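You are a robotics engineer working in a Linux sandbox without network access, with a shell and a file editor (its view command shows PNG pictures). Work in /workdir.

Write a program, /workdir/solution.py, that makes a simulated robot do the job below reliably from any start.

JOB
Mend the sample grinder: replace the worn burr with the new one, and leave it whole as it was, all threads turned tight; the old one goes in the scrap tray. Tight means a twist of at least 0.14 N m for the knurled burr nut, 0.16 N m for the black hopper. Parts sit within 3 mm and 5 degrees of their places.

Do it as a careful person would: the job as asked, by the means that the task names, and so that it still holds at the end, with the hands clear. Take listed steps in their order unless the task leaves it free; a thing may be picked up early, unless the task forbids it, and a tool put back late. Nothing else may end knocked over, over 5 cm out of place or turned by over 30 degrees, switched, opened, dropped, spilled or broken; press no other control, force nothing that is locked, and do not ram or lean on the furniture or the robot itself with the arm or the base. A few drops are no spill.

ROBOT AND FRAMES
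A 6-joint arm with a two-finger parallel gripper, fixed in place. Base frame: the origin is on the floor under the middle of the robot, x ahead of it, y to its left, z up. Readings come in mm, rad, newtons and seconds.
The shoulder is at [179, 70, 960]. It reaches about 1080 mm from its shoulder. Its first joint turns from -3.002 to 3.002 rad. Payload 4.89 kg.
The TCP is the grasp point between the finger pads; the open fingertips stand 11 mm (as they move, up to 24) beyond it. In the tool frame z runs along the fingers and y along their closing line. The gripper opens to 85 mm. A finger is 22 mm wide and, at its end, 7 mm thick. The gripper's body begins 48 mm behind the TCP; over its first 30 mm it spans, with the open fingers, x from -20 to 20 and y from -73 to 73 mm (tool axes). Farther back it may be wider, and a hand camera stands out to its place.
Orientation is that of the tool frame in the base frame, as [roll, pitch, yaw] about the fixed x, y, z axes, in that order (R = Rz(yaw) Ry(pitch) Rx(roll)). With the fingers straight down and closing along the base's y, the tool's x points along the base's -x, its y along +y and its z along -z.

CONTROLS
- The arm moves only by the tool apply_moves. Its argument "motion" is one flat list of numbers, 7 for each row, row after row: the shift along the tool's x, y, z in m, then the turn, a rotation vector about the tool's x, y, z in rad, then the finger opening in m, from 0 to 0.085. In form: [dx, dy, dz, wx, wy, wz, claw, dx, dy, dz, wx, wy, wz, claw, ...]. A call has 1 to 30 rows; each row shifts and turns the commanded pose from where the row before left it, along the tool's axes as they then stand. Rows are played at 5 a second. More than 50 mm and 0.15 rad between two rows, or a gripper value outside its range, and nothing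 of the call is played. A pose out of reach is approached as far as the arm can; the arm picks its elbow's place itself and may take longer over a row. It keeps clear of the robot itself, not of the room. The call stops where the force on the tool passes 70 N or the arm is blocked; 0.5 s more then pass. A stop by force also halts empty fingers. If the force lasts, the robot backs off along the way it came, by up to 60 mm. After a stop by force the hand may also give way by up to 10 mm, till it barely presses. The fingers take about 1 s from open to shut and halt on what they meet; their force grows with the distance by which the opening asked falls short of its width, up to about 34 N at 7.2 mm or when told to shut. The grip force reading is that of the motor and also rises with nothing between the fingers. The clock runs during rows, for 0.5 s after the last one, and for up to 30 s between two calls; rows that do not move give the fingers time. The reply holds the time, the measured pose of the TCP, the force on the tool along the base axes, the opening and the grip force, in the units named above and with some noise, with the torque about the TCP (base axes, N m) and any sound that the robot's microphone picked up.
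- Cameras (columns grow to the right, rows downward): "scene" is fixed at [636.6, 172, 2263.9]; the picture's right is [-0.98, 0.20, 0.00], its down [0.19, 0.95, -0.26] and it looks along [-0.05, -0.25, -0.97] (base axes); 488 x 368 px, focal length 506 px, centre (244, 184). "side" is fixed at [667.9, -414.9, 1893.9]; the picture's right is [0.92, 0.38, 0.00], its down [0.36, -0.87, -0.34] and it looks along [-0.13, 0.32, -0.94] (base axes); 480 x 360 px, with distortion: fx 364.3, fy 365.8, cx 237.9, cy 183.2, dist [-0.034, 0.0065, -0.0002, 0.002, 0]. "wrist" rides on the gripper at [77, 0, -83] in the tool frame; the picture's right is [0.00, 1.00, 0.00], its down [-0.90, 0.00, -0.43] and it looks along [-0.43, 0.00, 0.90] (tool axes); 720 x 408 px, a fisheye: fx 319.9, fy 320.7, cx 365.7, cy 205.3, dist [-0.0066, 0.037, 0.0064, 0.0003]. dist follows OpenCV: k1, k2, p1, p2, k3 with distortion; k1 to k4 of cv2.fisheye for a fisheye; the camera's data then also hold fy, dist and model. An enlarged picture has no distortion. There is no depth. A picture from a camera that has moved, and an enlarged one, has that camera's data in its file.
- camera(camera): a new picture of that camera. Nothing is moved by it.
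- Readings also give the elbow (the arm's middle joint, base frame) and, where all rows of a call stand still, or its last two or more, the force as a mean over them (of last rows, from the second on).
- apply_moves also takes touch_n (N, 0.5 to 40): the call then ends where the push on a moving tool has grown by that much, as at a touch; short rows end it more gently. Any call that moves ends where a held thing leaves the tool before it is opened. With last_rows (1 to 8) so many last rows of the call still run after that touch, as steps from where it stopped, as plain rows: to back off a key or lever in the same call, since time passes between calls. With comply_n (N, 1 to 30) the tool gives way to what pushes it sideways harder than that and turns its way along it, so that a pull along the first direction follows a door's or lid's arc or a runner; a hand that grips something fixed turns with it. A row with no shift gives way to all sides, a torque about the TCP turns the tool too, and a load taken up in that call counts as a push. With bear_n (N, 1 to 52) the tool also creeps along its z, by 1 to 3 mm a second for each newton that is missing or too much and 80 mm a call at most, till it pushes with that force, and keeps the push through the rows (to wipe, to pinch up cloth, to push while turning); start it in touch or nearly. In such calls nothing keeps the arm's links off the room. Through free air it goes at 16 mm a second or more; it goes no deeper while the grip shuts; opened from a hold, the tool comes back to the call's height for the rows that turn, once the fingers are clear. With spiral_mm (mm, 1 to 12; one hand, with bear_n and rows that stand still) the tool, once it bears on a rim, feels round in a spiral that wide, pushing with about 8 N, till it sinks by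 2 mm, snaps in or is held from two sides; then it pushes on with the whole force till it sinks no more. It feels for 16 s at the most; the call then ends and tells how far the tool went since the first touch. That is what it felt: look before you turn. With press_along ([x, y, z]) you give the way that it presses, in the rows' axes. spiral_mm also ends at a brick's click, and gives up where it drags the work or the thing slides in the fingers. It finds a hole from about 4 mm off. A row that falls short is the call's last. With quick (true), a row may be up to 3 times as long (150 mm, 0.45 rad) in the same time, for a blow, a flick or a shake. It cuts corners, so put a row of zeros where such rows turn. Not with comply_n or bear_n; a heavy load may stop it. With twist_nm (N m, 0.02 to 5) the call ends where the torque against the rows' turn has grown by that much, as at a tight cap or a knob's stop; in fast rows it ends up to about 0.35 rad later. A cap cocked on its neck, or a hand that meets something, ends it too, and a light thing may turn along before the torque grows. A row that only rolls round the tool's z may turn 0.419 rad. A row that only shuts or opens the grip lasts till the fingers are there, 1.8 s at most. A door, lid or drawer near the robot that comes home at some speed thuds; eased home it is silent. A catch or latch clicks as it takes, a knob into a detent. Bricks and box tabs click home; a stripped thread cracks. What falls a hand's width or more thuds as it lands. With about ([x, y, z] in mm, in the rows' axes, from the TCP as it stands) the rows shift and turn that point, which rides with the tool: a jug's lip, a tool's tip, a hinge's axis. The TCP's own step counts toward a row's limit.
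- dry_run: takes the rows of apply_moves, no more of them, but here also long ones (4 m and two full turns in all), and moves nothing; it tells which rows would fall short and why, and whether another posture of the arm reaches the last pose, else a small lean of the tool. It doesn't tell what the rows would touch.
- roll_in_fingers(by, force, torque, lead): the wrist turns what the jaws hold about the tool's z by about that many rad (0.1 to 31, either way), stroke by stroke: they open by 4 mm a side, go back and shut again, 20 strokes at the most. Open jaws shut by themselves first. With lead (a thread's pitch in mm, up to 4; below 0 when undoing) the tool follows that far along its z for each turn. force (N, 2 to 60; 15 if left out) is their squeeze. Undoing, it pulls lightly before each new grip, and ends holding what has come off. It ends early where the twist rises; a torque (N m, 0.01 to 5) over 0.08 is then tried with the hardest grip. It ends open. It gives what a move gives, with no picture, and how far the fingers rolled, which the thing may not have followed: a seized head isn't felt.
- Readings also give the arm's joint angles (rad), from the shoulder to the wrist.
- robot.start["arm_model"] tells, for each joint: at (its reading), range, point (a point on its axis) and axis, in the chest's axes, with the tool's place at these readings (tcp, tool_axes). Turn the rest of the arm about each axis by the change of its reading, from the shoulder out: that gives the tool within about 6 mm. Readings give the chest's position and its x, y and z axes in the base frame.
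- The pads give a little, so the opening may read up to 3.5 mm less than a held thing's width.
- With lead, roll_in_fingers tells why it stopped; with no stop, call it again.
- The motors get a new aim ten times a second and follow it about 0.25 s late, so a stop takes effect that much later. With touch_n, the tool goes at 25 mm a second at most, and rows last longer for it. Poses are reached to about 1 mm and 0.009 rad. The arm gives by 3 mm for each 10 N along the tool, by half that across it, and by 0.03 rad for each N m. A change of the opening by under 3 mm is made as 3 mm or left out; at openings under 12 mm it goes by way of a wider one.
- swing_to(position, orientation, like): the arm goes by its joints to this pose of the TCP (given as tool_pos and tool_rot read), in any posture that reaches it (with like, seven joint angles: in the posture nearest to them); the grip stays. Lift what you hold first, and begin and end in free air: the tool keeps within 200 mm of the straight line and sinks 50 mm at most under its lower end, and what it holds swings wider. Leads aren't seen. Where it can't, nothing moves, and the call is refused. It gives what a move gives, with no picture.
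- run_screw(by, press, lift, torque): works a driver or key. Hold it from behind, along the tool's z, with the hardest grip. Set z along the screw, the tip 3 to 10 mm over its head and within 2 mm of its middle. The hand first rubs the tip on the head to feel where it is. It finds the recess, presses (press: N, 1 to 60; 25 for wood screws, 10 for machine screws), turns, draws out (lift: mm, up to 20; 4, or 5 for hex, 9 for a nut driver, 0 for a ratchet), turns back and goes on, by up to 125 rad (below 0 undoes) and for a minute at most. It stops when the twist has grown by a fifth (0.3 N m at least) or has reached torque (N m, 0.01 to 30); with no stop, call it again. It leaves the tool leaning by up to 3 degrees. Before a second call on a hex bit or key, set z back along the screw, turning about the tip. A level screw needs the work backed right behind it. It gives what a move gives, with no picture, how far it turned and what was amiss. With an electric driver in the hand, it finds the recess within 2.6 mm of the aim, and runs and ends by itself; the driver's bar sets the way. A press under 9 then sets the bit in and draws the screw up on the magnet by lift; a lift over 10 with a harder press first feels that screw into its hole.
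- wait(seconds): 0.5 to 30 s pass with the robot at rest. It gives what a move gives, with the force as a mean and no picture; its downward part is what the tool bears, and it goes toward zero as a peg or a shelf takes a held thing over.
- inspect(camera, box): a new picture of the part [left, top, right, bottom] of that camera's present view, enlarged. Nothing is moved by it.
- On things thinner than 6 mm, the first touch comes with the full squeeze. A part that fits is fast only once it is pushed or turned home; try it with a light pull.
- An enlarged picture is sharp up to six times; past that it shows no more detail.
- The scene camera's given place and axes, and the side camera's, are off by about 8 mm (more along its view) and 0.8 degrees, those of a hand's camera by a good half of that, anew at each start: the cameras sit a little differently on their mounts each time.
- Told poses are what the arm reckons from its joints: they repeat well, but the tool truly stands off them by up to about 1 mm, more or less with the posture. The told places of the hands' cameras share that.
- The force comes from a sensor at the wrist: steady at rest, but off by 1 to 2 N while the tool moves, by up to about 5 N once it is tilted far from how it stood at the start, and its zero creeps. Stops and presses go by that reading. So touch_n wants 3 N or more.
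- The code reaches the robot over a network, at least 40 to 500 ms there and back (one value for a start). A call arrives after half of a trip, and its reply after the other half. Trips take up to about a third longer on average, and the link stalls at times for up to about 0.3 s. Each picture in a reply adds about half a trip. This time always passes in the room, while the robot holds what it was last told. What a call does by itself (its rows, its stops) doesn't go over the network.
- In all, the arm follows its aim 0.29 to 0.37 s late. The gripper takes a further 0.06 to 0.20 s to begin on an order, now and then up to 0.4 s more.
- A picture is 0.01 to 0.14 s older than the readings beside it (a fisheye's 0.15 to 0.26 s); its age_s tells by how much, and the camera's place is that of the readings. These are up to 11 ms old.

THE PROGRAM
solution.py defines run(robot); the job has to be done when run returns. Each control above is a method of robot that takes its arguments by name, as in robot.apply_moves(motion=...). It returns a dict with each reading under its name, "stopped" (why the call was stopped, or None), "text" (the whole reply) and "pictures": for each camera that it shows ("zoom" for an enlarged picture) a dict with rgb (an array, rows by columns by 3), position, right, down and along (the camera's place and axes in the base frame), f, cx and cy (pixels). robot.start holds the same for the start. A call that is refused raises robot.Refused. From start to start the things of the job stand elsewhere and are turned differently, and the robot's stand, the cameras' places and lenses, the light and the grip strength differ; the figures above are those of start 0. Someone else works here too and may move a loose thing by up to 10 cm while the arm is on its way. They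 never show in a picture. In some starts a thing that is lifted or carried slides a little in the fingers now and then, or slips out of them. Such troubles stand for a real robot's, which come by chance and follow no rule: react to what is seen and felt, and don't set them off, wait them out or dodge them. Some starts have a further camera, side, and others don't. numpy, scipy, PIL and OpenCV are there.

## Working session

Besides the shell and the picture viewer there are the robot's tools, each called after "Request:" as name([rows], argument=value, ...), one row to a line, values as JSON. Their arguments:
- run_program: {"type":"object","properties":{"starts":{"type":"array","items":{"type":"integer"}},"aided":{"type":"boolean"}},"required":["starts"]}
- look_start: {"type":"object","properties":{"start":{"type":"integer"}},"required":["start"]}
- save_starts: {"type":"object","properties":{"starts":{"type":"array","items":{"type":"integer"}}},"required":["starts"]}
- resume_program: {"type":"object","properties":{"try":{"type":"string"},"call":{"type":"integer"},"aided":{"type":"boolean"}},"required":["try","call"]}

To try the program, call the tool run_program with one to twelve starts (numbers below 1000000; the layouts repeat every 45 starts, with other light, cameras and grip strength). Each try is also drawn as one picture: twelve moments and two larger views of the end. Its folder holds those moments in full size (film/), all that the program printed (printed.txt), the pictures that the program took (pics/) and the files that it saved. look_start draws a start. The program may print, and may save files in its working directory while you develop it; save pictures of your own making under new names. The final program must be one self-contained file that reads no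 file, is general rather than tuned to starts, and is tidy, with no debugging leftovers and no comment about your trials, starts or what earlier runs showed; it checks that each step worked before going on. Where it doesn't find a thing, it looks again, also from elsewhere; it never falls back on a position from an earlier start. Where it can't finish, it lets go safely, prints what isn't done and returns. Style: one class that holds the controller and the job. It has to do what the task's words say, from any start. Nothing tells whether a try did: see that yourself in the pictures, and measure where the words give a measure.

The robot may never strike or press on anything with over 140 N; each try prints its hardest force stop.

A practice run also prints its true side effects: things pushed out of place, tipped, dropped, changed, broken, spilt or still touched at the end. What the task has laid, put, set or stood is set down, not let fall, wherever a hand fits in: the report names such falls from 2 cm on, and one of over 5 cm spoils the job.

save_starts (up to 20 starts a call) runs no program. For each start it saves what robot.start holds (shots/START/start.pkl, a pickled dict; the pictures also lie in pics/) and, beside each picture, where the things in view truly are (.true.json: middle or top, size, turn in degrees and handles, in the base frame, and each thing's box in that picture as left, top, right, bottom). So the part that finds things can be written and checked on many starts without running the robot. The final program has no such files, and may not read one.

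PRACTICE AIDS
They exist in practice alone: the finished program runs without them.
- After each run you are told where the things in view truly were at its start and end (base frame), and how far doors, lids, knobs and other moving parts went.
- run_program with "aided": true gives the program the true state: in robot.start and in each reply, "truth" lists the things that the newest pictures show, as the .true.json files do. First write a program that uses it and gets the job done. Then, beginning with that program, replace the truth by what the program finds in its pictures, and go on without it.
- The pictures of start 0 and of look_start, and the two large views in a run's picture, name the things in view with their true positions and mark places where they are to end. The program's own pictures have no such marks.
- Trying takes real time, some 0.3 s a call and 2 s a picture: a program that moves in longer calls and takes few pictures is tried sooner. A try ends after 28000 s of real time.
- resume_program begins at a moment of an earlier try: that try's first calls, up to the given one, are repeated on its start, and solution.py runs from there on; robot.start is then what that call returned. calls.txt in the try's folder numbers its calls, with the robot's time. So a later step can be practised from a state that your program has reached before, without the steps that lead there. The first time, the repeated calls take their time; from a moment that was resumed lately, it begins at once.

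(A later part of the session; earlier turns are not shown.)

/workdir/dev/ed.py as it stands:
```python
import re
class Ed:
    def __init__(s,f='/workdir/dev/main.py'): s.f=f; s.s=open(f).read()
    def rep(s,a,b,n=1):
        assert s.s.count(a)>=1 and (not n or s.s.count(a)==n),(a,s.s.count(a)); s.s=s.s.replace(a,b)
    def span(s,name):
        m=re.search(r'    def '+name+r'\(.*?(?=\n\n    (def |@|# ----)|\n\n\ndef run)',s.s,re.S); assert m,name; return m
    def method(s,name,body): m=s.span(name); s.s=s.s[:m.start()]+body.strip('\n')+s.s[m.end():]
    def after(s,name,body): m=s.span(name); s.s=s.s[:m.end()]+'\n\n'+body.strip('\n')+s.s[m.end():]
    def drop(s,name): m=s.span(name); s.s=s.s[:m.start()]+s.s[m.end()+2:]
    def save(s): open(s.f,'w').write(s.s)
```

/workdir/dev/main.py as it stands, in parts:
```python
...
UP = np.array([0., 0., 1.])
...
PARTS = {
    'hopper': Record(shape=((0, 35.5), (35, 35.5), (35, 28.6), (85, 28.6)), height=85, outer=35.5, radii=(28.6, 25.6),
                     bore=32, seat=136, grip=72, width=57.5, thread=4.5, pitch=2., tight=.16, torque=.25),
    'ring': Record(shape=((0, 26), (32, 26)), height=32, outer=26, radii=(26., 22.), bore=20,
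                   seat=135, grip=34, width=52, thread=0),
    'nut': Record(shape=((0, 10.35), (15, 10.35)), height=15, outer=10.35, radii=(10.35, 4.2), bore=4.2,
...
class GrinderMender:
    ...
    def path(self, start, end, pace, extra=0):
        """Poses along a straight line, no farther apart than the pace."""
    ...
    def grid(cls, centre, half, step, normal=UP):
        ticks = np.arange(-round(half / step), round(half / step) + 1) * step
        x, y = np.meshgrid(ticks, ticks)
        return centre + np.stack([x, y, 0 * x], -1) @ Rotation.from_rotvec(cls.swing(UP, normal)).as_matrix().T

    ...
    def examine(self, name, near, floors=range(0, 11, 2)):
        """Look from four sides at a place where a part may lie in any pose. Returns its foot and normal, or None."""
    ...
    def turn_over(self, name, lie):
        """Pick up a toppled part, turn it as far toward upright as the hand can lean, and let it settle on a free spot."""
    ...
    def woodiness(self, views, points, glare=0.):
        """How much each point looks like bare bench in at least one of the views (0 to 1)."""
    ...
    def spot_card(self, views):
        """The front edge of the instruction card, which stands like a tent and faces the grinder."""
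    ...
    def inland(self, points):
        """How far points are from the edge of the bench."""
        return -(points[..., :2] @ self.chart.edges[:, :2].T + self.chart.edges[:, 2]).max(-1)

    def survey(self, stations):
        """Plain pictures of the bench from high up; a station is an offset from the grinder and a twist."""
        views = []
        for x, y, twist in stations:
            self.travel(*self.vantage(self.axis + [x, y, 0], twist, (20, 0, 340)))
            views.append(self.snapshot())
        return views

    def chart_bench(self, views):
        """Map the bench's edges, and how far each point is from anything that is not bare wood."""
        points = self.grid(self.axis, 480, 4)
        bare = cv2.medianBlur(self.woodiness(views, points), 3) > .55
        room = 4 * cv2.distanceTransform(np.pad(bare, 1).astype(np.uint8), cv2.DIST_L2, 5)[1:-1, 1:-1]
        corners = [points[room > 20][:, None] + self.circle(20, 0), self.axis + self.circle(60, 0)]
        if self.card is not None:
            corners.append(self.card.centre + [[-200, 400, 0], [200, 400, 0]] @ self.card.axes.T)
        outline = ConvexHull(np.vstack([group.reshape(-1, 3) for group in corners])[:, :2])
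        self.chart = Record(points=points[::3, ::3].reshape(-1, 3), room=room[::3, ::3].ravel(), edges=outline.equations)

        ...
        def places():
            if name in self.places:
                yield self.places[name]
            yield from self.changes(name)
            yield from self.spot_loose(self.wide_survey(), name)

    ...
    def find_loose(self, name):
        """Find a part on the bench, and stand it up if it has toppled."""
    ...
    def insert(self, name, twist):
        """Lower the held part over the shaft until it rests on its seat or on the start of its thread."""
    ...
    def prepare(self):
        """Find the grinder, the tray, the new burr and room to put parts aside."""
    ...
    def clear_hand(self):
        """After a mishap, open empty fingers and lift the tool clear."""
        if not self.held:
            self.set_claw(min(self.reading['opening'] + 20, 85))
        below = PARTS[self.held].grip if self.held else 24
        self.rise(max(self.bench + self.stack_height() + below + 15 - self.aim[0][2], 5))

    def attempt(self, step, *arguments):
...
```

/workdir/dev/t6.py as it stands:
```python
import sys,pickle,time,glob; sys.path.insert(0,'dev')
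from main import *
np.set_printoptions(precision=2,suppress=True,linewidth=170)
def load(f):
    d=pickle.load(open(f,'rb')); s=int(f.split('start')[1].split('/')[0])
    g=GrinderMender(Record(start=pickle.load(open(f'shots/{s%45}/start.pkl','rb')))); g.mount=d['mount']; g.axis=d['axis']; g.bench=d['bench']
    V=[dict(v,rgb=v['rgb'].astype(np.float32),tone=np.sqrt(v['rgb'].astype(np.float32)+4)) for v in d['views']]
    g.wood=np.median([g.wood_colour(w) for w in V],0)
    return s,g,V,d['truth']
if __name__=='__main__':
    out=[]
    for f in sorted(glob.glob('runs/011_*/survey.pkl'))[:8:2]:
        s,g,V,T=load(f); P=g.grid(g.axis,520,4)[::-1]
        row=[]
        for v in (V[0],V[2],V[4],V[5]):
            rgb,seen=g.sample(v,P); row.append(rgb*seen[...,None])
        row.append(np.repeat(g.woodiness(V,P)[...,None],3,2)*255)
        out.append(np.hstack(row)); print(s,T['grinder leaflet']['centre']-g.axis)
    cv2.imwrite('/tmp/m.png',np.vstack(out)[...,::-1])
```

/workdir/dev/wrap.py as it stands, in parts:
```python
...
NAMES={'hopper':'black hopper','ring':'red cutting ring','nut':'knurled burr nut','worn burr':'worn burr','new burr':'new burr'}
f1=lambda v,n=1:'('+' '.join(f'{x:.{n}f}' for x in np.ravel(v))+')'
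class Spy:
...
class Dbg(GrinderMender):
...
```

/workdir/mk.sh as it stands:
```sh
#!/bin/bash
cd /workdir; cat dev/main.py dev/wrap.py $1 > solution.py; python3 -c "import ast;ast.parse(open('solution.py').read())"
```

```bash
        self.travel(*self.carry_pose(self.on_bench(self.axis, self.stack_height() + 14), twist))
        if not (self.look_in_hand() and self.held_within(9, .3)):
            self.put_aside()
            raise InterruptedError(f'the {name} sat badly in the fingers')
        self.insert(name, twist)
        if name == 'nut' and self.held_foot()[2] < self.bench + part.seat + 3:
            # Both ends of the nut look alike, but only its foot takes the thread.
            self.rise(24, 8)
            self.nut_normal = -UP
            self.put_aside()
            raise InterruptedError('the nut is upside down')
''')
e.rep('''            if not centred:
                self.regrip(name, twist)
''','''            if not centred:
                self.regrip(name, STROKE)
''')
e.rep('''        for _ in range(ATTEMPTS):
''','''        for self.retries in range(ATTEMPTS):
''')
e.rep('''        steps += [(f'take off the {name}', self.remove, name) for name in ('hopper', 'ring', 'nut', 'worn burr')]
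''','''        steps += [(f'take off the {name}', self.remove, name) for name in ('hopper', 'ring', 'nut')]
        steps += [('put the worn burr in the tray', self.discard, 'worn burr')]
''')
e.rep('''        try:
            while steps:''','''        steps += [('check the tray', self.discard, 'worn burr')]
        try:
            while steps:''')
e.rep('''        if name in self.stack:
            self.lift_off(name)
        elif self.held != name:
            self.pick(name)
''','''        if name in self.stack:
            self.lift_off(name)
        elif self.held != name:
            self.pick(name)
        if name == 'nut':
            self.nut_normal = UP
''')
e.save()
E
python3 dev/e20.py && python3 - <<'E'
s=open('/workdir/dev/wrap.py').read()
s=s.replace("for k in 'remove fit pick","for k in 'remove discard turn_over changes find_spot fit pick")
s=s.replace("def traced(k,after=None):",'''    def note_lie(s,name,near,floors,views,lie):
        t=s.tr(name); c=lie.foot+PARTS[name].height/2*lie.normal
        s.robot.say(f'   lie {name} score {lie.score:.2f} c={f1(c)} n={f1(lie.normal,2)} tilt {np.degrees(np.arccos(lie.normal[2])):.0f}',t and f'err {f1(c-t["centre"])} truetilt {t["tilt"]} yaw {t["yaw"]}')
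        pickle.dump(dict(name=name,near=near,floors=floors,views=slim(views),mount=s.mount,axis=s.axis,bench=s.bench,wood=s.wood,truth=t,lie=vars(lie)),open(f'lie{s.robot.n:04d}.pkl','wb'))
def slim(views): return [{k:(v.astype(np.uint8) if k=='rgb' else v) for k,v in w.items() if k!='tone'} for w in views]
def traced(k,after=None):''')
open('/workdir/dev/wrap.py','w').write(s)
E
./mk.sh; cat > dev/t11.py <<'E'
import sys; sys.path.insert(0,'dev')
from t6 import *
out=[]
for f in sorted(glob.glob(sys.argv[1])):
    s,g,V,T=load(f); g.card=g.spot_card(V); g.tray=g.spot_tray(V,g.axis,420); g.chart_bench(V)
    g.places['new burr']=g.on_bench(np.array(T['new burr']['centre']))
    P=g.grid(g.axis,400,2.5); rgb=np.median([g.sample(v,P)[0] for v in V],0)
    rgb[np.abs(g.inland(P))<2]=(255,0,255); im=np.ascontiguousarray(rgb.astype(np.uint8))
    px=lambda p:tuple(int(x) for x in (p[:2]-P[0,0,:2])/2.5)
    def fake(pose): g.aim=pose; g.reading=dict(tool_pos=pose[0],tool_rot=Rotation.from_matrix(pose[1]).as_euler('xyz'))
    cur=[]
    g.glide=lambda *r,**k:cur.append(r)
    def draw(col):
        r=cur[-1]
        for p,_ in r: cv2.circle(im,px(p),1+int((p[2]-g.bench-PARTS[g.held].grip)/60),col,1)
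        return len(r)
    msg=[]
    for name,col in (('hopper',(0,0,0)),('ring',(255,0,0)),('nut',(255,255,0)),('worn burr',(120,60,0))):
        spot=g.free_spots(name)[0] if name!='worn burr' else g.on_bench(g.tray.centre,4)
        tw=2.75 if PARTS[name].thread else 0.
        del g.stack[name]; foot=g.on_bench(g.axis,g.stack_height()+12); fake(g.within_reach(*g.grasp_pose(name,foot,tw))); g.take_hold(name,foot); g.claw=PARTS[name].width-9
        c,pose=g.best_grasp(name,spot,tw,(0,),'tray' if name=='worn burr' else None); t2=g.yaw_and_lean(*pose)[0]-g.heading(spot)
        t0=time.time(); g.travel(*g.carry_pose(spot+24*UP,t2)); n=draw(col); msg.append(f'{name[:3]} in{g.inland(spot):.0f} d{np.linalg.norm(spot-g.axis):.0f} tw{t2:.1f} c{c:.0f} n{n} {time.time()-t0:.2f}s')
        g.held=None; g.places[name]=spot; cv2.circle(im,px(spot),int(PARTS[name].outer/2.5),col,2)
    name='new burr'; foot=g.places[name]; pose=g.best_grasp(name,foot,.8)[1]; fake(pose); g.take_hold(name,foot); fake((pose[0]+20*UP,pose[1]))
    g.travel(*g.carry_pose(g.on_bench(g.axis,192),g.twist())); draw((0,0,255))
    print(s,' | '.join(msg)); cv2.putText(im,str(s),(3,20),0,.7,(255,255,255),2); out.append(im[::-1].copy())
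while len(out)%4: out.append(out[0]*0)
cv2.imwrite('m.png',np.vstack([np.hstack(out[i:i+4]) for i in range(0,len(out),4)])[...,::-1])
E
python3 dev/t11.py 'runs/015_*/survey.pkl'
```

```text
1 hop in118 d197 tw2.4 c2 n13 0.07s | rin in112 d186 tw0.4 c2 n15 0.08s | nut in112 d172 tw0.0 c123 n22 0.09s | wor in100 d208 tw0.0 c0 n15 0.09s
10 hop in112 d194 tw2.8 c0 n17 0.06s | rin in82 d195 tw-1.2 c22 n19 0.06s | nut in191 d161 tw-0.4 c658 n27 0.09s | wor in222 d162 tw-2.4 c4877 n24 0.09s
12 hop in204 d193 tw2.8 c9 n18 0.18s | rin in300 d180 tw-1.6 c43 n15 0.10s | nut in223 d172 tw2.8 c74 n15 0.18s | wor in229 d223 tw0.0 c0 n16 0.12s
13 hop in78 d197 tw2.8 c0 n18 0.22s | rin in109 d177 tw0.8 c10 n18 0.10s | nut in354 d161 tw-1.2 c395 n32 0.17s | wor in202 d179 tw-1.6 c45 n16 0.10s
14 hop in266 d204 tw2.8 c0 n19 0.18s | rin in336 d167 tw-0.8 c558 n16 0.09s | nut in217 d216 tw2.8 c0 n13 0.09s | wor in134 d175 tw-0.8 c19 n19 0.10s
16 hop in260 d192 tw2.8 c0 n16 0.20s | rin in320 d163 tw-0.8 c785 n14 0.09s | nut in80 d172 tw2.8 c79 n19 0.17s | wor in108 d219 tw0.0 c0 n20 0.11s
2 hop in255 d170 tw1.6 c299 n16 0.10s | rin in356 d171 tw-1.2 c213 n16 0.10s | nut in296 d161 tw2.4 c198 n15 0.10s | wor in212 d236 tw0.0 c0 n19 0.13s
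4 hop in225 d186 tw1.6 c20 n15 0.05s | rin in162 d188 tw-0.0 c0 n19 0.06s | nut in145 d173 tw1.6 c84 n14 0.05s | wor in167 d229 tw0.0 c1392 n14 0.08s
5 hop in112 d193 tw2.4 c2 n19 0.07s | rin in194 d190 tw-0.4 c70 n14 0.07s | nut in257 d146 tw1.2 c1177 n16 0.08s | wor in183 d162 tw-2.0 c70 n21 0.09s
6 hop in262 d171 tw1.2 c419 n16 0.09s | rin in122 d187 tw-0.0 c3 n20 0.10s | nut in324 d172 tw1.2 c196 n15 0.10s | wor in219 d227 tw0.0 c0 n17 0.13s
7 hop in139 d195 tw2.4 c4 n13 0.09s | rin in207 d188 tw0.0 c0 n16 0.09s | nut in133 d172 tw1.2 c85 n16 0.11s | wor in90 d229 tw-0.0 c0 n19 0.12s
8 hop in263 d178 tw2.0 c41 n16 0.10s | rin in331 d187 tw-0.8 c10 n18 0.12s | nut in259 d163 tw2.8 c113 n16 0.10s | wor in168 d248 tw0.0 c0 n21 0.14s
```

View /workdir/m.png

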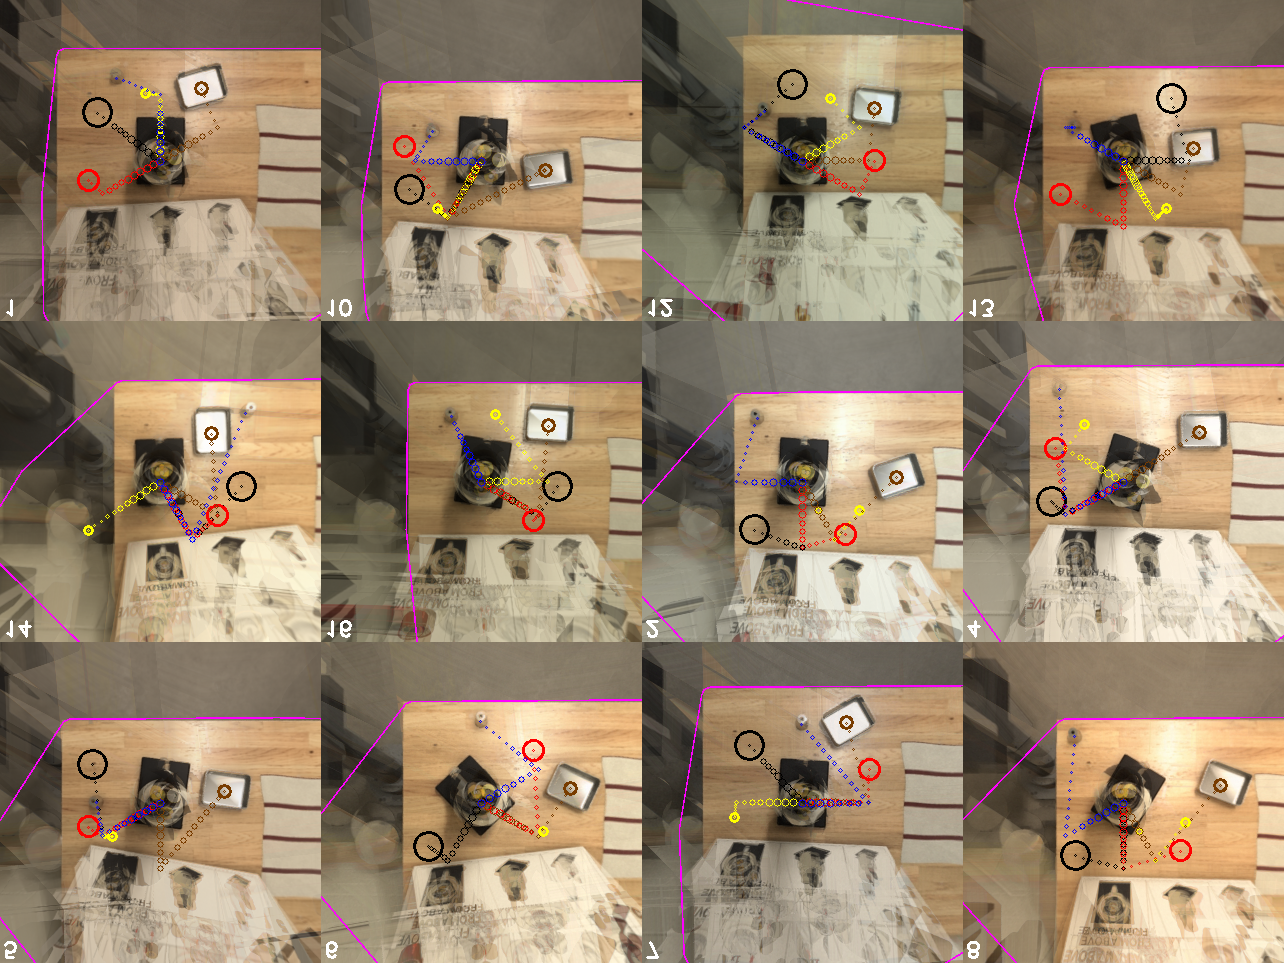

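```bash
cd /workdir && cat > dev/t12.py <<'E'
import sys; sys.path.insert(0,'dev')
from t6 import *
out=[]
for f in sorted(glob.glob('runs/01[35]_*/survey.pkl')):
    s,g,V,T=load(f)
    P=g.grid(g.axis,480,4)
    W=np.sort([g.woodiness([v],P) for v in V],0)
    im=np.ascontiguousarray((np.stack([W[-1],W[-2],W[-3]],-1)[::-1]*255).astype(np.uint8)); cv2.putText(im,str(s),(3,20),0,.7,(0,255,255),2); out.append(im)
while len(out)%5: out.append(out[0]*0)
cv2.imwrite('m.png',np.vstack([np.hstack(out[i:i+5]) for i in range(0,len(out),5)])[...,::-1])
E
python3 dev/t12.py
```

```text
(no output)
```

View /workdir/m.png

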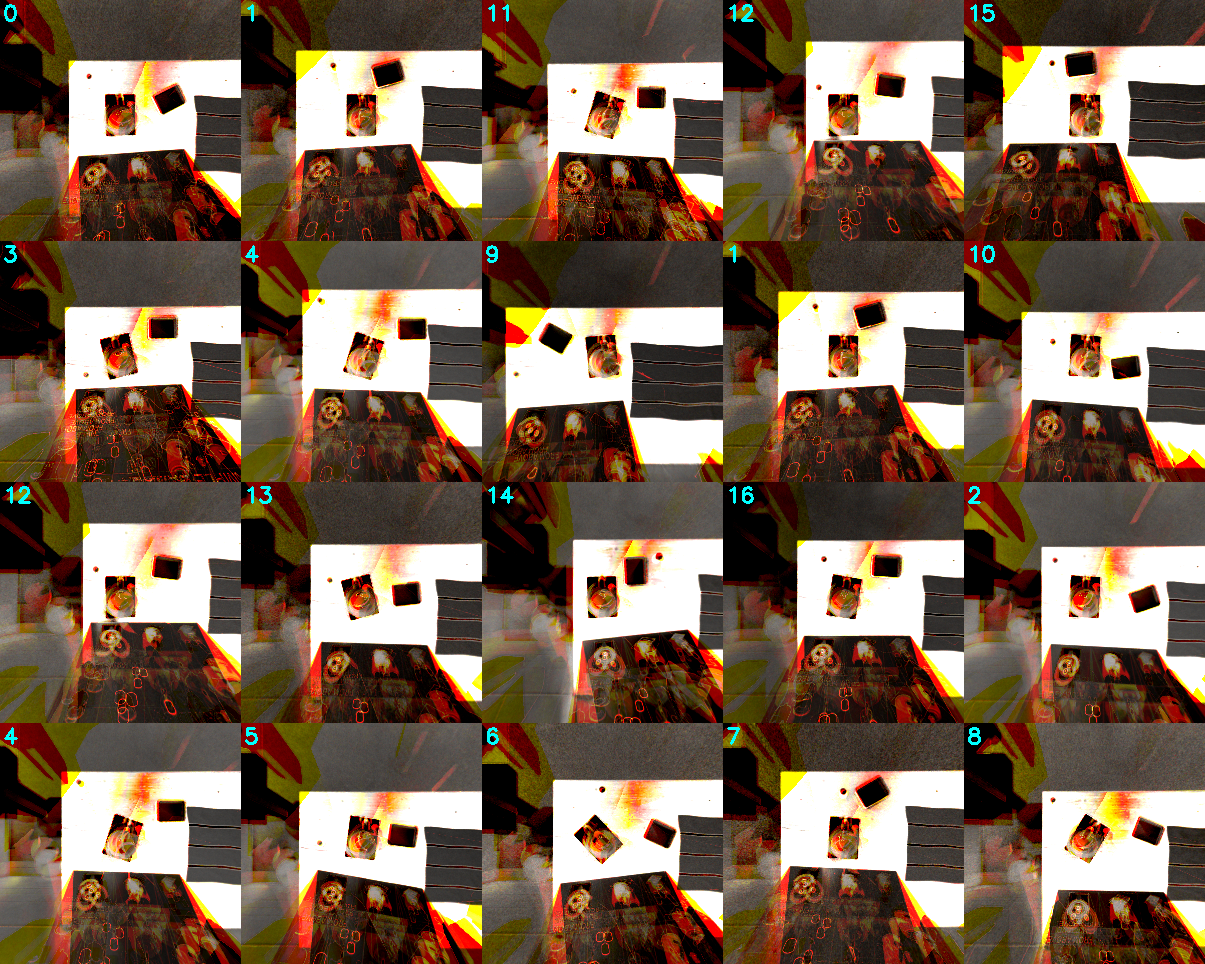

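```bash
cd /workdir && sed -i 's/bare = cv2.medianBlur(self.woodiness(views, points), 3) > .55/bare = cv2.medianBlur(self.woodiness(views, points), 3) > .88/' dev/main.py && cat > dev/t12.py <<'E'
import sys; sys.path.insert(0,'dev')
from t6 import *
for f in sorted(glob.glob('runs/01[1345]_*/survey.pkl')):
    s,g,V,T=load(f)
    g.card=g.spot_card(V); g.chart_bench(V); P=g.grid(g.axis,480,4); W=g.woodiness(V,P); er=cv2.erode(cv2.medianBlur(W,3),np.ones((7,7)))
    print(s,f'{er[g.inland(P)<-20].max():.2f}',end=' | ')
E
python3 dev/t12.py; echo; python3 dev/t11.py 'runs/015_*/survey.pkl'
```

```text
0 0.93 | 1 0.64 | 12 0.68 | 15 0.45 | 2 0.68 | 3 0.72 | 5 0.66 | 9 0.41 | 0 0.64 | 1 0.64 | 11 0.72 | 12 0.70 | 15 0.45 | 3 0.71 | 4 0.77 | 9 0.41 | 0 0.63 | 1 0.64 | 2 0.69 | 4 0.76 | 6 0.82 | 7 0.67 | 1 0.61 | 10 0.68 | 12 0.69 | 13 0.64 | 14 0.72 | 16 0.55 | 2 0.68 | 4 0.77 | 5 0.65 | 6 0.81 | 7 0.65 | 8 0.70 | 
1 hop in104 d197 tw2.4 c2 n15 0.07s | rin in80 d186 tw0.4 c2 n15 0.06s | nut in108 d172 tw0.0 c123 n22 0.10s | wor in96 d208 tw0.0 c0 n15 0.09s
10 hop in71 d194 tw2.8 c0 n17 0.06s | rin in64 d223 tw0.0 c0 n15 0.05s | nut in82 d170 tw1.2 c272 n16 0.06s | wor in220 d162 tw-2.4 c4877 n24 0.09s
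12 hop in300 d180 tw2.8 c0 n13 0.13s | rin in133 d190 tw0.0 c1 n17 0.09s | nut in124 d182 tw1.2 c37 n21 0.09s | wor in182 d223 tw0.0 c0 n14 0.10s
13 hop in75 d197 tw2.8 c0 n18 0.19s | rin in61 d188 tw-0.4 c2 n14 0.10s | nut in312 d161 tw-1.2 c395 n32 0.17s | wor in200 d179 tw-1.6 c45 n16 0.11s
14 hop in264 d204 tw2.8 c0 n13 0.18s | rin in260 d167 tw-0.8 c558 n14 0.09s | nut in192 d282 tw2.4 c205 n16 0.12s | wor in131 d175 tw-0.8 c19 n16 0.11s
16 hop in259 d192 tw2.8 c0 n16 0.16s | rin in316 d163 tw-0.8 c785 n14 0.11s | nut in78 d172 tw2.8 c79 n19 0.19s | wor in107 d219 tw0.0 c0 n20 0.11s
2 hop in280 d171 tw0.8 c205 n17 0.11s | rin in103 d187 tw0.0 c0 n20 0.09s | nut in271 d152 tw2.4 c949 n13 0.08s | wor in212 d236 tw0.0 c0 n16 0.10s
4 hop in128 d190 tw2.0 c8 n19 0.06s | rin in130 d160 tw-1.6 c113 n15 0.06s | nut in68 d172 tw1.2 c36 n16 0.06s | wor in163 d229 tw0.0 c1392 n14 0.08s
5 hop in84 d197 tw2.4 c2 n20 0.08s | rin in62 d180 tw-1.2 c22 n14 0.08s | nut in72 d190 tw1.6 c62 n13 0.07s | wor in178 d162 tw-2.0 c70 n21 0.09s
6 hop in108 d195 tw2.8 c0 n21 0.20s | rin in324 d172 tw-0.8 c176 n14 0.09s | nut in101 d173 tw1.6 c82 n13 0.09s | wor in216 d227 tw0.4 c2 n17 0.12s
7 hop in129 d197 tw2.0 c8 n14 0.09s | rin in204 d188 tw0.0 c0 n16 0.10s | nut in83 d172 tw1.2 c36 n16 0.08s | wor in87 d229 tw-0.0 c0 n19 0.09s
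8 hop in292 d199 tw2.8 c0 n14 0.11s | rin in268 d173 tw-1.2 c272 n15 0.09s | nut in112 d173 tw2.8 c64 n15 0.18s | wor in164 d248 tw0.0 c0 n17 0.11s
```

View /workdir/m.png

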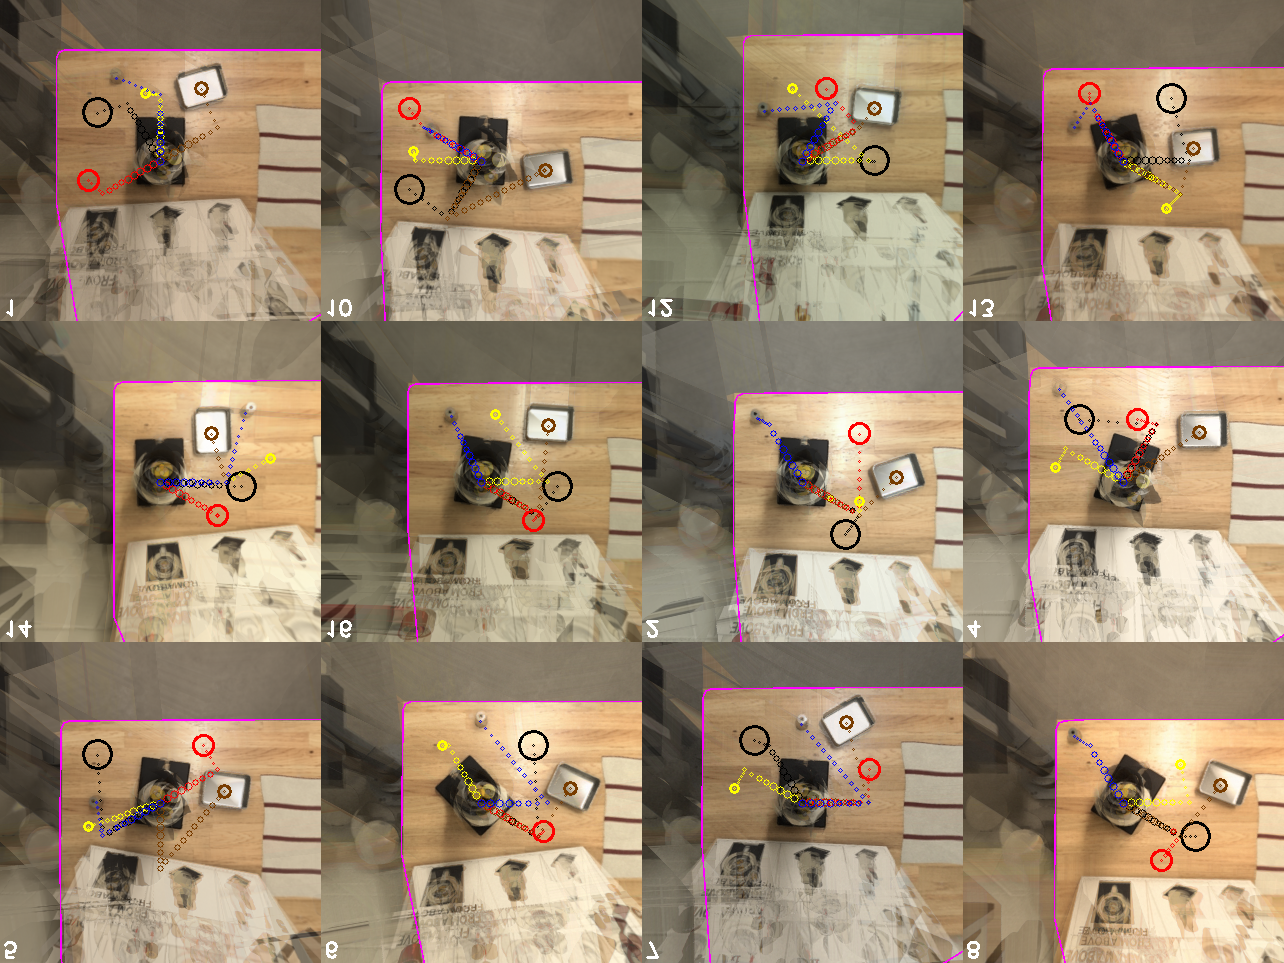

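```bash
cd /workdir && python3 - <<'E'
import sys; sys.path.insert(0,'dev')
from ed import Ed
e=Ed()
e.rep('''        bare = cv2.medianBlur(self.woodiness(views, points), 3) > .88
''','''        _, patches = cv2.connectedComponents((cv2.medianBlur(self.woodiness(views, points), 3) > .95).astype(np.uint8))
        bare = (patches > 0) & (np.bincount(patches.ravel())[patches] > 900)
''')
e.save()
E
python3 dev/t11.py 'runs/01[13]_*/survey.pkl' | cut -c1-150; cat > dev/x3.py <<'E'

def run(robot):
    spy=Spy(robot); d=Dbg(spy); T=spy.truth
    d.prepare()
    key={658:0,671:1,741:2,700:3,630:4,650:5,579:6,749:7,597:8,646:9,464:10,536:11}[round(T['sample grinder']['centre'][0])]
    todo=[('hopper',),('ring',),('new burr',),('nut',)][key%4]
    def flip(name,lie): return Record(foot=lie.foot+PARTS[name].height*lie.normal,normal=-lie.normal)
    def see(name):
        d.claw=85.; lie=d.examine(name,d.places[name]); t=T[NAMES[name]]
        print(name,'true tilt',t['tilt'],'moved',f1(np.array(t['centre'])-d.places[name],0),'found',lie and (f1(lie.normal,2),round(float(lie.score),2),f1(lie.foot+PARTS[name].height/2*lie.normal-t['centre'])))
        return lie
    for name in ('new burr','hopper','ring','nut'):
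        if name!='new burr': d.attempt(d.remove,name)
        if name in todo:
            try:
                lie=see(name)
                d.turn_over(name,flip(name,Record(foot=d.places[name],normal=UP)))
                lie=see(name)
                if name=='nut' and lie.normal@d.nut_normal>0: lie=flip(name,lie)
                d.turn_over(name,flip(name,lie)); lie=see(name)
                if name=='nut': d.nut_normal=-UP
                d.places[name]=d.places[name]+[0,0,0]
                d.find_loose(name); lie=see(name)
            except Exception as e: print('ERR',repr(e))
            d.clear_hand(); return
E
./mk.sh dev/x3.py
```

```text
0 hop in286 d186 tw2.8 c0 n15 0.10s | rin in82 d183 tw0.4 c5 n21 0.09s | nut in69 d172 tw1.2 c100 n14 0.09s | wor in159 d208 tw0.0 c0 n18 0.11s
1 hop in104 d197 tw2.4 c2 n15 0.08s | rin in80 d186 tw0.4 c2 n15 0.07s | nut in120 d167 tw-0.0 c237 n22 0.10s | wor in96 d208 tw0.0 c0 n15 0.08s
12 hop in300 d180 tw2.8 c0 n13 0.14s | rin in134 d190 tw0.0 c1 n17 0.10s | nut in124 d182 tw1.2 c37 n21 0.10s | wor in183 d223 tw-0.0 c0 n14 0.12s
15 hop in168 d197 tw2.4 c2 n13 0.05s | rin in132 d192 tw0.0 c0 n14 0.05s | nut in180 d156 tw-0.8 c735 n30 0.10s | wor in80 d217 tw0.0 c0 n15 0.07s
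2 hop in280 d171 tw0.8 c205 n17 0.11s | rin in78 d187 tw-0.0 c2 n18 0.11s | nut in270 d152 tw2.4 c949 n13 0.09s | wor in211 d236 tw-0.0 c0 n16 0.11s
3 hop in240 d193 tw2.8 c0 n15 0.15s | rin in84 d187 tw0.0 c0 n15 0.11s | nut in54 d172 tw1.2 c36 n16 0.11s | wor in88 d208 tw-0.0 c0 n19 0.12s
5 hop in84 d197 tw2.4 c2 n20 0.09s | rin in60 d180 tw-1.2 c22 n14 0.07s | nut in68 d190 tw1.6 c62 n13 0.07s | wor in176 d162 tw-2.0 c70 n21 0.09s
9 hop in216 d193 tw2.8 c0 n16 0.06s | rin in132 d253 tw0.8 c18 n19 0.06s | nut in224 d156 tw1.6 c802 n14 0.06s | wor in124 d204 tw0.0 c0 n21 0.07s
0 hop in287 d186 tw2.8 c0 n15 0.11s | rin in82 d183 tw0.4 c5 n21 0.10s | nut in69 d172 tw1.2 c100 n14 0.11s | wor in159 d208 tw0.0 c0 n18 0.10s
1 hop in104 d197 tw2.4 c2 n15 0.08s | rin in80 d186 tw0.4 c2 n15 0.07s | nut in120 d167 tw0.0 c237 n22 0.10s | wor in96 d208 tw0.0 c0 n15 0.09s
11 hop in58 d178 tw2.8 c12 n14 0.07s | rin in52 d175 tw0.4 c7 n16 0.06s | nut in64 d172 tw1.2 c61 n16 0.07s | wor in141 d208 tw0.0 c4195 n13 0.09s
12 hop in300 d180 tw2.8 c0 n13 0.13s | rin in132 d190 tw0.0 c1 n17 0.11s | nut in124 d182 tw1.2 c37 n21 0.10s | wor in180 d223 tw-0.0 c0 n14 0.12s
15 hop in168 d197 tw2.4 c2 n13 0.06s | rin in132 d192 tw0.0 c0 n14 0.06s | nut in180 d156 tw-0.8 c735 n30 0.10s | wor in80 d217 tw0.0 c0 n15 0.06s
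3 hop in243 d193 tw2.8 c0 n15 0.15s | rin in84 d187 tw0.0 c0 n15 0.10s | nut in54 d172 tw1.2 c36 n16 0.09s | wor in91 d208 tw-0.0 c0 n19 0.11s
4 hop in128 d190 tw2.0 c8 n19 0.05s | rin in56 d180 tw0.4 c2 n18 0.06s | nut in130 d172 tw2.8 c64 n13 0.07s | wor in163 d229 tw0.0 c1391 n14 0.07s
9 hop in228 d190 tw2.8 c3 n15 0.08s | rin in156 d229 tw-0.4 c2 n19 0.06s | nut in228 d158 tw1.6 c634 n17 0.06s | wor in125 d204 tw-0.0 c0 n21 0.07s
```

Request:
run_program(starts=[1,2,4,5,6,7,8,10], aided=true)

```text
start 1: the program ran to its end; ended at 442 s after 159 calls; force stops 0; side effects: sg hopper is still touched; picture: runs/016_start1/film.png
truly, at the start (base frame, mm): sample grinder middle [658.0, -380.0, 999.0], turned -180.0 degrees; new burr middle [550.0, -195.0, 922.0], turned -132.0 degrees; red cutting ring middle [658.0, -402.0, 1061.0], turned -180.0 degrees; knurled burr nut middle [658.0, -402.0, 1084.0], turned -180.0 degrees; black hopper middle [658.0, -402.0, 1088.0], turned -180.0 degrees; worn burr middle [658.0, -402.0, 1065.0], turned -180.0 degrees; scrap top [757.0, -221.0, 914.0], turned -164.0 degrees
truly, at the end (base frame, mm): sample grinder middle [658.0, -380.0, 999.0], turned -180.0 degrees; new burr middle [550.0, -195.0, 922.0], turned -132.0 degrees; red cutting ring middle [658.0, -402.0, 1061.0], turned -180.0 degrees; knurled burr nut middle [658.0, -402.0, 1084.0], turned -180.0 degrees; black hopper middle [504.0, -283.0, 1189.0], turned -66.0 degrees; worn burr middle [658.0, -402.0, 1065.0], turned -180.0 degrees; scrap top [757.0, -221.0, 914.0], turned -164.0 degrees; scrap tray middle [757.0, -221.0, 921.0], turned -164.0 degrees; grinder leaflet middle [650.0, -603.0, 1043.0], turned -177.0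 degrees
truly, parts that move: top sink unit drawer slides from 0 (shut) to 475 (open) mm: 0 at the start, 0 to 0 on the way, 0 at the end; second sink unit drawer slides from 0 (shut) to 475 (open) mm: 0 at the start, 0 to 0 on the way, 0 at the end
hopper true tilt 0 moved (0 0 42) found ('(0.00 0.00 1.00)', 0.83, '(-0.1 -0.2 0.6)')
hopper true tilt 97 moved (36 34 34) found ('(0.87 0.50 0.00)', 0.61, '(0.7 0.2 1.6)')
hopper true tilt 97 moved (36 -58 34) found None
ERR InterruptedError('the hopper could not be set down')

start 2: the program ran to its end; ended at 345 s after 131 calls; force stops 0; side effects: none; picture: runs/016_start2/film.png
truly, at the start (base frame, mm): sample grinder middle [671.0, -225.0, 999.0], turned 177.0 degrees; new burr middle [558.0, -88.0, 922.0], turned -146.0 degrees; red cutting ring middle [670.0, -247.0, 1061.0], turned 177.0 degrees; knurled burr nut middle [670.0, -247.0, 1084.0], turned 177.0 degrees; black hopper middle [670.0, -247.0, 1088.0], turned 177.0 degrees; scrap top [900.0, -234.0, 914.0], turned -162.0 degrees
truly, at the end (base frame, mm): sample grinder middle [671.0, -225.0, 999.0], turned 177.0 degrees; new burr middle [558.0, -88.0, 922.0], turned -146.0 degrees; red cutting ring middle [777.0, -380.0, 926.0], turned 44.0 degrees; knurled burr nut middle [670.0, -247.0, 1084.0], turned 177.0 degrees; black hopper middle [790.0, -104.0, 952.0], turned 61.0 degrees; worn burr middle [670.0, -247.0, 1065.0], turned 177.0 degrees; scrap top [900.0, -234.0, 914.0], turned -162.0 degrees; grinder leaflet middle [740.0, -519.0, 1043.0], turned 177.0 degrees; scrap tray middle [900.0, -234.0, 921.0], turned -162.0 degrees; top sink unit drawer middle [946.0, -272.0, 777.0], slid to 0.0 (shut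 0.0, open 475.0); tea towel middle [1201.0, -320.0, 911.0], its own corners [[996.0, -162.0, 911.0], [993.0, -463.0, 911.0], [1396.0, -472.0, 911.0], [1398.0, -171.0, 911.0]], 100% lying open
truly, parts that move: top sink unit drawer slides from 0 (shut) to 475 (open) mm: 0 at the start, 0 to 0 on the way, 0 at the end; second sink unit drawer slides from 0 (shut) to 475 (open) mm: 0 at the start, 0 to 0 on the way, 0 at the end
ring true tilt 0 moved (-0 -0 16) found ('(0.00 0.00 -1.00)', 1.04, '(-0.9 0.4 0.3)')
ring true tilt 0 moved (-3 -8 16) found ('(0.00 0.00 -1.00)', 1.04, '(-1.2 0.0 0.3)')
ring true tilt 0 moved (-1 -1 16) found ('(0.00 0.00 -1.00)', 1.05, '(-0.7 0.7 0.3)')
ring true tilt 0 moved (-0 -0 16) found ('(0.00 0.00 -1.00)', 1.04, '(-1.1 0.3 0.3)')

start 4: the program ran to its end; ended at 111 s after 49 calls; force stops 0; side effects: sg cone is still touched; picture: runs/016_start4/film.png
truly, at the start (base frame, mm): sample grinder middle [741.0, -339.0, 999.0], turned 162.0 degrees; new burr middle [575.0, -129.0, 922.0], turned -115.0 degrees; red cutting ring middle [734.0, -361.0, 1061.0], turned 162.0 degrees; knurled burr nut middle [734.0, -361.0, 1084.0], turned 162.0 degrees; black hopper middle [734.0, -361.0, 1088.0], turned 162.0 degrees; worn burr middle [734.0, -361.0, 1065.0], turned 162.0 degrees; scrap top [925.0, -235.0, 914.0], turned -179.0 degrees
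truly, at the end (base frame, mm): sample grinder middle [741.0, -339.0, 999.0], turned 162.0 degrees; new burr middle [625.0, -222.0, 1171.0], turned -34.0 degrees; red cutting ring middle [734.0, -361.0, 1061.0], turned 162.0 degrees; knurled burr nut middle [734.0, -361.0, 1084.0], turned 162.0 degrees; black hopper middle [734.0, -361.0, 1088.0], turned 162.0 degrees; worn burr middle [734.0, -361.0, 1065.0], turned 162.0 degrees; scrap top [925.0, -235.0, 914.0], turned -179.0 degrees; scrap tray middle [925.0, -235.0, 921.0], turned -179.0 degrees; grinder leaflet middle [754.0, -570.0, 1043.0], turned 178.0 degrees
truly, parts that move: top sink unit drawer slides from 0 (shut) to 475 (open) mm: 0 at the start, 0 to 0 on the way, 0 at the end
new burr true tilt 0 moved (-1 -0 13) found ('(0.00 0.00 1.00)', 0.76, '(0.1 -0.5 -0.5)')
ERR InterruptedError('the new burr could not be set down')

start 5: the program ran to its end; ended at 613 s after 246 calls; force stops 0; side effects: none; picture: runs/016_start5/film.png
truly, at the start (base frame, mm): sample grinder middle [700.0, -309.0, 999.0], turned 173.0 degrees; new burr middle [538.0, -330.0, 922.0], turned -41.0 degrees; red cutting ring middle [697.0, -332.0, 1061.0], turned 173.0 degrees; knurled burr nut middle [697.0, -332.0, 1084.0], turned 173.0 degrees; black hopper middle [697.0, -332.0, 1088.0], turned 173.0 degrees; worn burr middle [697.0, -332.0, 1065.0], turned 173.0 degrees; scrap top [854.0, -300.0, 914.0], turned 173.0 degrees
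truly, at the end (base frame, mm): sample grinder middle [700.0, -309.0, 999.0], turned 173.0 degrees; new burr middle [538.0, -330.0, 922.0], turned -41.0 degrees; red cutting ring middle [806.0, -187.0, 926.0], turned 118.0 degrees; knurled burr nut middle [526.0, -395.0, 917.0], turned -144.0 degrees; black hopper middle [542.0, -212.0, 952.0], turned 18.0 degrees; worn burr middle [697.0, -332.0, 1065.0], turned 173.0 degrees; scrap top [854.0, -300.0, 914.0], turned 173.0 degrees; grinder leaflet middle [715.0, -567.0, 1043.0], turned 170.0 degrees; scrap tray middle [854.0, -300.0, 921.0], turned 173.0 degrees
truly, parts that move: top sink unit drawer slides from 0 (shut) to 475 (open) mm: 0 at the start, 0 to 0 on the way, 0 at the end; second sink unit drawer slides from 0 (shut) to 475 (open) mm: 0 at the start, 0 to 0 on the way, 0 at the end
nut true tilt 0 moved (0 -0 6) found ('(0.00 0.00 1.00)', 0.92, '(-0.2 -0.2 1.9)')
nut true tilt 0 moved (8 -3 6) found ('(0.00 0.00 -1.00)', 0.91, '(0.1 -0.2 1.9)')
nut true tilt 0 moved (11 -6 6) found ('(0.00 0.00 1.00)', 0.92, '(-0.2 -0.4 1.9)')
ERR InterruptedError('the nut does not stand up')

start 6: the program ran to its end; ended at 221 s after 90 calls; force stops 0; side effects: sg hopper is still touched; picture: runs/016_start6/film.png
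truly, at the start (base frame, mm): sample grinder middle [630.0, -262.0, 999.0], turned -136.0 degrees; new burr middle [644.0, -75.0, 922.0], turned -118.0 degrees; red cutting ring middle [646.0, -278.0, 1061.0], turned -136.0 degrees; knurled burr nut middle [646.0, -278.0, 1084.0], turned -136.0 degrees; black hopper middle [646.0, -278.0, 1088.0], turned -136.0 degrees; worn burr middle [646.0, -278.0, 1065.0], turned -136.0 degrees; scrap top [866.0, -239.0, 914.0], turned 155.0 degrees
truly, at the end (base frame, mm): sample grinder middle [630.0, -262.0, 999.0], turned -136.0 degrees; new burr middle [644.0, -75.0, 922.0], turned -118.0 degrees; red cutting ring middle [646.0, -278.0, 1061.0], turned -136.0 degrees; knurled burr nut middle [646.0, -278.0, 1084.0], turned -136.0 degrees; black hopper middle [795.0, -136.0, 1203.0], turned -8.0 degrees; worn burr middle [646.0, -278.0, 1065.0], turned -136.0 degrees; scrap top [866.0, -239.0, 914.0], turned 155.0 degrees; scrap tray middle [866.0, -239.0, 921.0], turned 155.0 degrees; grinder leaflet middle [700.0, -507.0, 1043.0], turned -173.0 degrees
truly, parts that move: top sink unit drawer slides from 0 (shut) to 475 (open) mm: 0 at the start, 0 to 0 on the way, 0 at the end; second sink unit drawer slides from 0 (shut) to 475 (open) mm: 0 at the start, 0 to 0 on the way, 0 at the end
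hopper true tilt 0 moved (-0 0 42) found ('(0.00 0.00 1.00)', 0.85, '(0.3 -0.4 0.6)')
hopper true tilt 96 moved (23 33 34) found ('(0.77 0.64 0.00)', 0.61, '(-0.2 -0.6 1.4)')
ERR InterruptedError('the hopper could not be set down')

start 7: the program ran to its end; ended at 315 s after 128 calls; force stops 0; side effects: none; picture: runs/016_start7/film.png
truly, at the start (base frame, mm): sample grinder middle [650.0, -340.0, 999.0], turned 177.0 degrees; new burr middle [648.0, -166.0, 922.0], turned -175.0 degrees; red cutting ring middle [649.0, -363.0, 1061.0], turned 177.0 degrees; knurled burr nut middle [649.0, -363.0, 1084.0], turned 177.0 degrees; black hopper middle [649.0, -363.0, 1088.0], turned 177.0 degrees; scrap top [759.0, -165.0, 914.0], turned -150.0 degrees
truly, at the end (base frame, mm): sample grinder middle [650.0, -340.0, 999.0], turned 177.0 degrees; new burr middle [648.0, -166.0, 922.0], turned -175.0 degrees; red cutting ring middle [815.0, -291.0, 926.0], turned 158.0 degrees; knurled burr nut middle [649.0, -363.0, 1084.0], turned 177.0 degrees; black hopper middle [529.0, -207.0, 952.0], turned 1.0 degrees; worn burr middle [649.0, -363.0, 1065.0], turned 177.0 degrees; scrap top [759.0, -165.0, 914.0], turned -150.0 degrees; scrap tray middle [759.0, -165.0, 921.0], turned -150.0 degrees; grinder leaflet middle [642.0, -558.0, 1043.0], turned 177.0 degrees; tea towel middle [1101.0, -370.0, 911.0], its own corners [[896.0, -212.0, 911.0], [893.0, -513.0, 911.0], [1296.0, -522.0, 911.0], [1298.0, -221.0, 911.0]], 100% lying open; top sink unit drawer middle [846.0, -322.0, 777.0], slid to 0.0 (shut 0.0, open 475.0)
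truly, parts that move: top sink unit drawer slides from 0 (shut) to 475 (open) mm: 0 at the start, 0 to 0 on the way, 0 at the end; second sink unit drawer slides from 0 (shut) to 475 (open) mm: 0 at the start, 0 to 0 on the way, 0 at the end; third sink unit drawer slides from 0 (shut) to 475 (open) mm: 0 at the start, 0 to 0 on the way, 0 at the end
ring true tilt 0 moved (0 -0 16) found ('(0.00 0.00 -1.00)', 1.06, '(-1.8 0.4 0.0)')
ring true tilt 0 moved (25 -18 16) found ('(0.00 0.00 -1.00)', 1.04, '(-1.2 0.1 0.0)')
ring true tilt 0 moved (-2 -1 16) found ('(0.00 0.00 -1.00)', 1.08, '(-0.9 -0.3 0.0)')
ring true tilt 0 moved (0 -0 16) found ('(0.00 0.00 -1.00)', 1.06, '(-0.5 0.2 0.0)')

start 8: the program ran to its end; ended at 120 s after 49 calls; force stops 0; side effects: sg cone is still touched; picture: runs/016_start8/film.png
truly, at the start (base frame, mm): sample grinder middle [579.0, -315.0, 999.0], turned 149.0 degrees; new burr middle [447.0, -169.0, 922.0], turned -106.0 degrees; red cutting ring middle [568.0, -334.0, 1061.0], turned 149.0 degrees; knurled burr nut middle [568.0, -334.0, 1084.0], turned 149.0 degrees; black hopper middle [568.0, -334.0, 1088.0], turned 149.0 degrees; worn burr middle [568.0, -334.0, 1065.0], turned 149.0 degrees; scrap top [813.0, -286.0, 914.0], turned 159.0 degrees
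truly, at the end (base frame, mm): sample grinder middle [579.0, -315.0, 999.0], turned 149.0 degrees; new burr middle [704.0, -225.0, 1168.0], turned -17.0 degrees; red cutting ring middle [568.0, -334.0, 1061.0], turned 149.0 degrees; knurled burr nut middle [568.0, -334.0, 1084.0], turned 149.0 degrees; black hopper middle [568.0, -334.0, 1088.0], turned 149.0 degrees; worn burr middle [568.0, -334.0, 1065.0], turned 149.0 degrees; scrap top [813.0, -286.0, 914.0], turned 159.0 degrees; scrap tray middle [813.0, -286.0, 921.0], turned 159.0 degrees; grinder leaflet middle [670.0, -618.0, 1043.0], turned 179.0 degrees
truly, parts that move: top sink unit drawer slides from 0 (shut) to 475 (open) mm: 0 at the start, 0 to 0 on the way, 0 at the end; second sink unit drawer slides from 0 (shut) to 475 (open) mm: 0 at the start, 0 to 0 on the way, 0 at the end
new burr true tilt 0 moved (-0 1 11) found ('(0.00 0.00 1.00)', 0.69, '(-0.6 -1.4 0.8)')
ERR InterruptedError('the new burr could not be set down')

start 10: the program ran to its end; ended at 653 s after 237 calls; force stops 0; side effects: none; picture: runs/016_start10/film.png
truly, at the start (base frame, mm): sample grinder middle [749.0, -298.0, 999.0], turned 177.0 degrees; new burr middle [627.0, -246.0, 922.0], turned 57.0 degrees; red cutting ring middle [748.0, -321.0, 1061.0], turned 177.0 degrees; knurled burr nut middle [748.0, -321.0, 1084.0], turned 177.0 degrees; black hopper middle [748.0, -321.0, 1088.0], turned 177.0 degrees; worn burr middle [748.0, -321.0, 1065.0], turned 177.0 degrees; scrap top [907.0, -341.0, 914.0], turned -172.0 degrees
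truly, at the end (base frame, mm): sample grinder middle [749.0, -298.0, 999.0], turned 177.0 degrees; new burr middle [587.0, -343.0, 922.0], turned 45.0 degrees; red cutting ring middle [568.0, -188.0, 926.0], turned 178.0 degrees; knurled burr nut middle [588.0, -298.0, 917.0], turned 82.0 degrees; black hopper middle [568.0, -393.0, 952.0], turned 31.0 degrees; worn burr middle [748.0, -321.0, 1065.0], turned 177.0 degrees; scrap top [907.0, -341.0, 914.0], turned -172.0 degrees; grinder leaflet middle [743.0, -584.0, 1043.0], turned 176.0 degrees; scrap tray middle [907.0, -341.0, 921.0], turned -172.0 degrees
truly, parts that move: top sink unit drawer slides from 0 (shut) to 475 (open) mm: 0 at the start, 0 to 0 on the way, 0 at the end
nut true tilt 0 moved (-0 0 8) found ('(0.00 0.00 1.00)', 0.9, '(-0.8 -0.4 -0.6)')
nut true tilt 0 moved (7 -1 8) found ('(0.00 0.00 -1.00)', 0.9, '(-0.6 0.6 -0.5)')
nut true tilt 0 moved (7 1 8) found ('(0.00 0.00 -1.00)', 0.91, '(-0.6 0.2 -0.5)')
ERR InterruptedError('the nut does not stand up')
```

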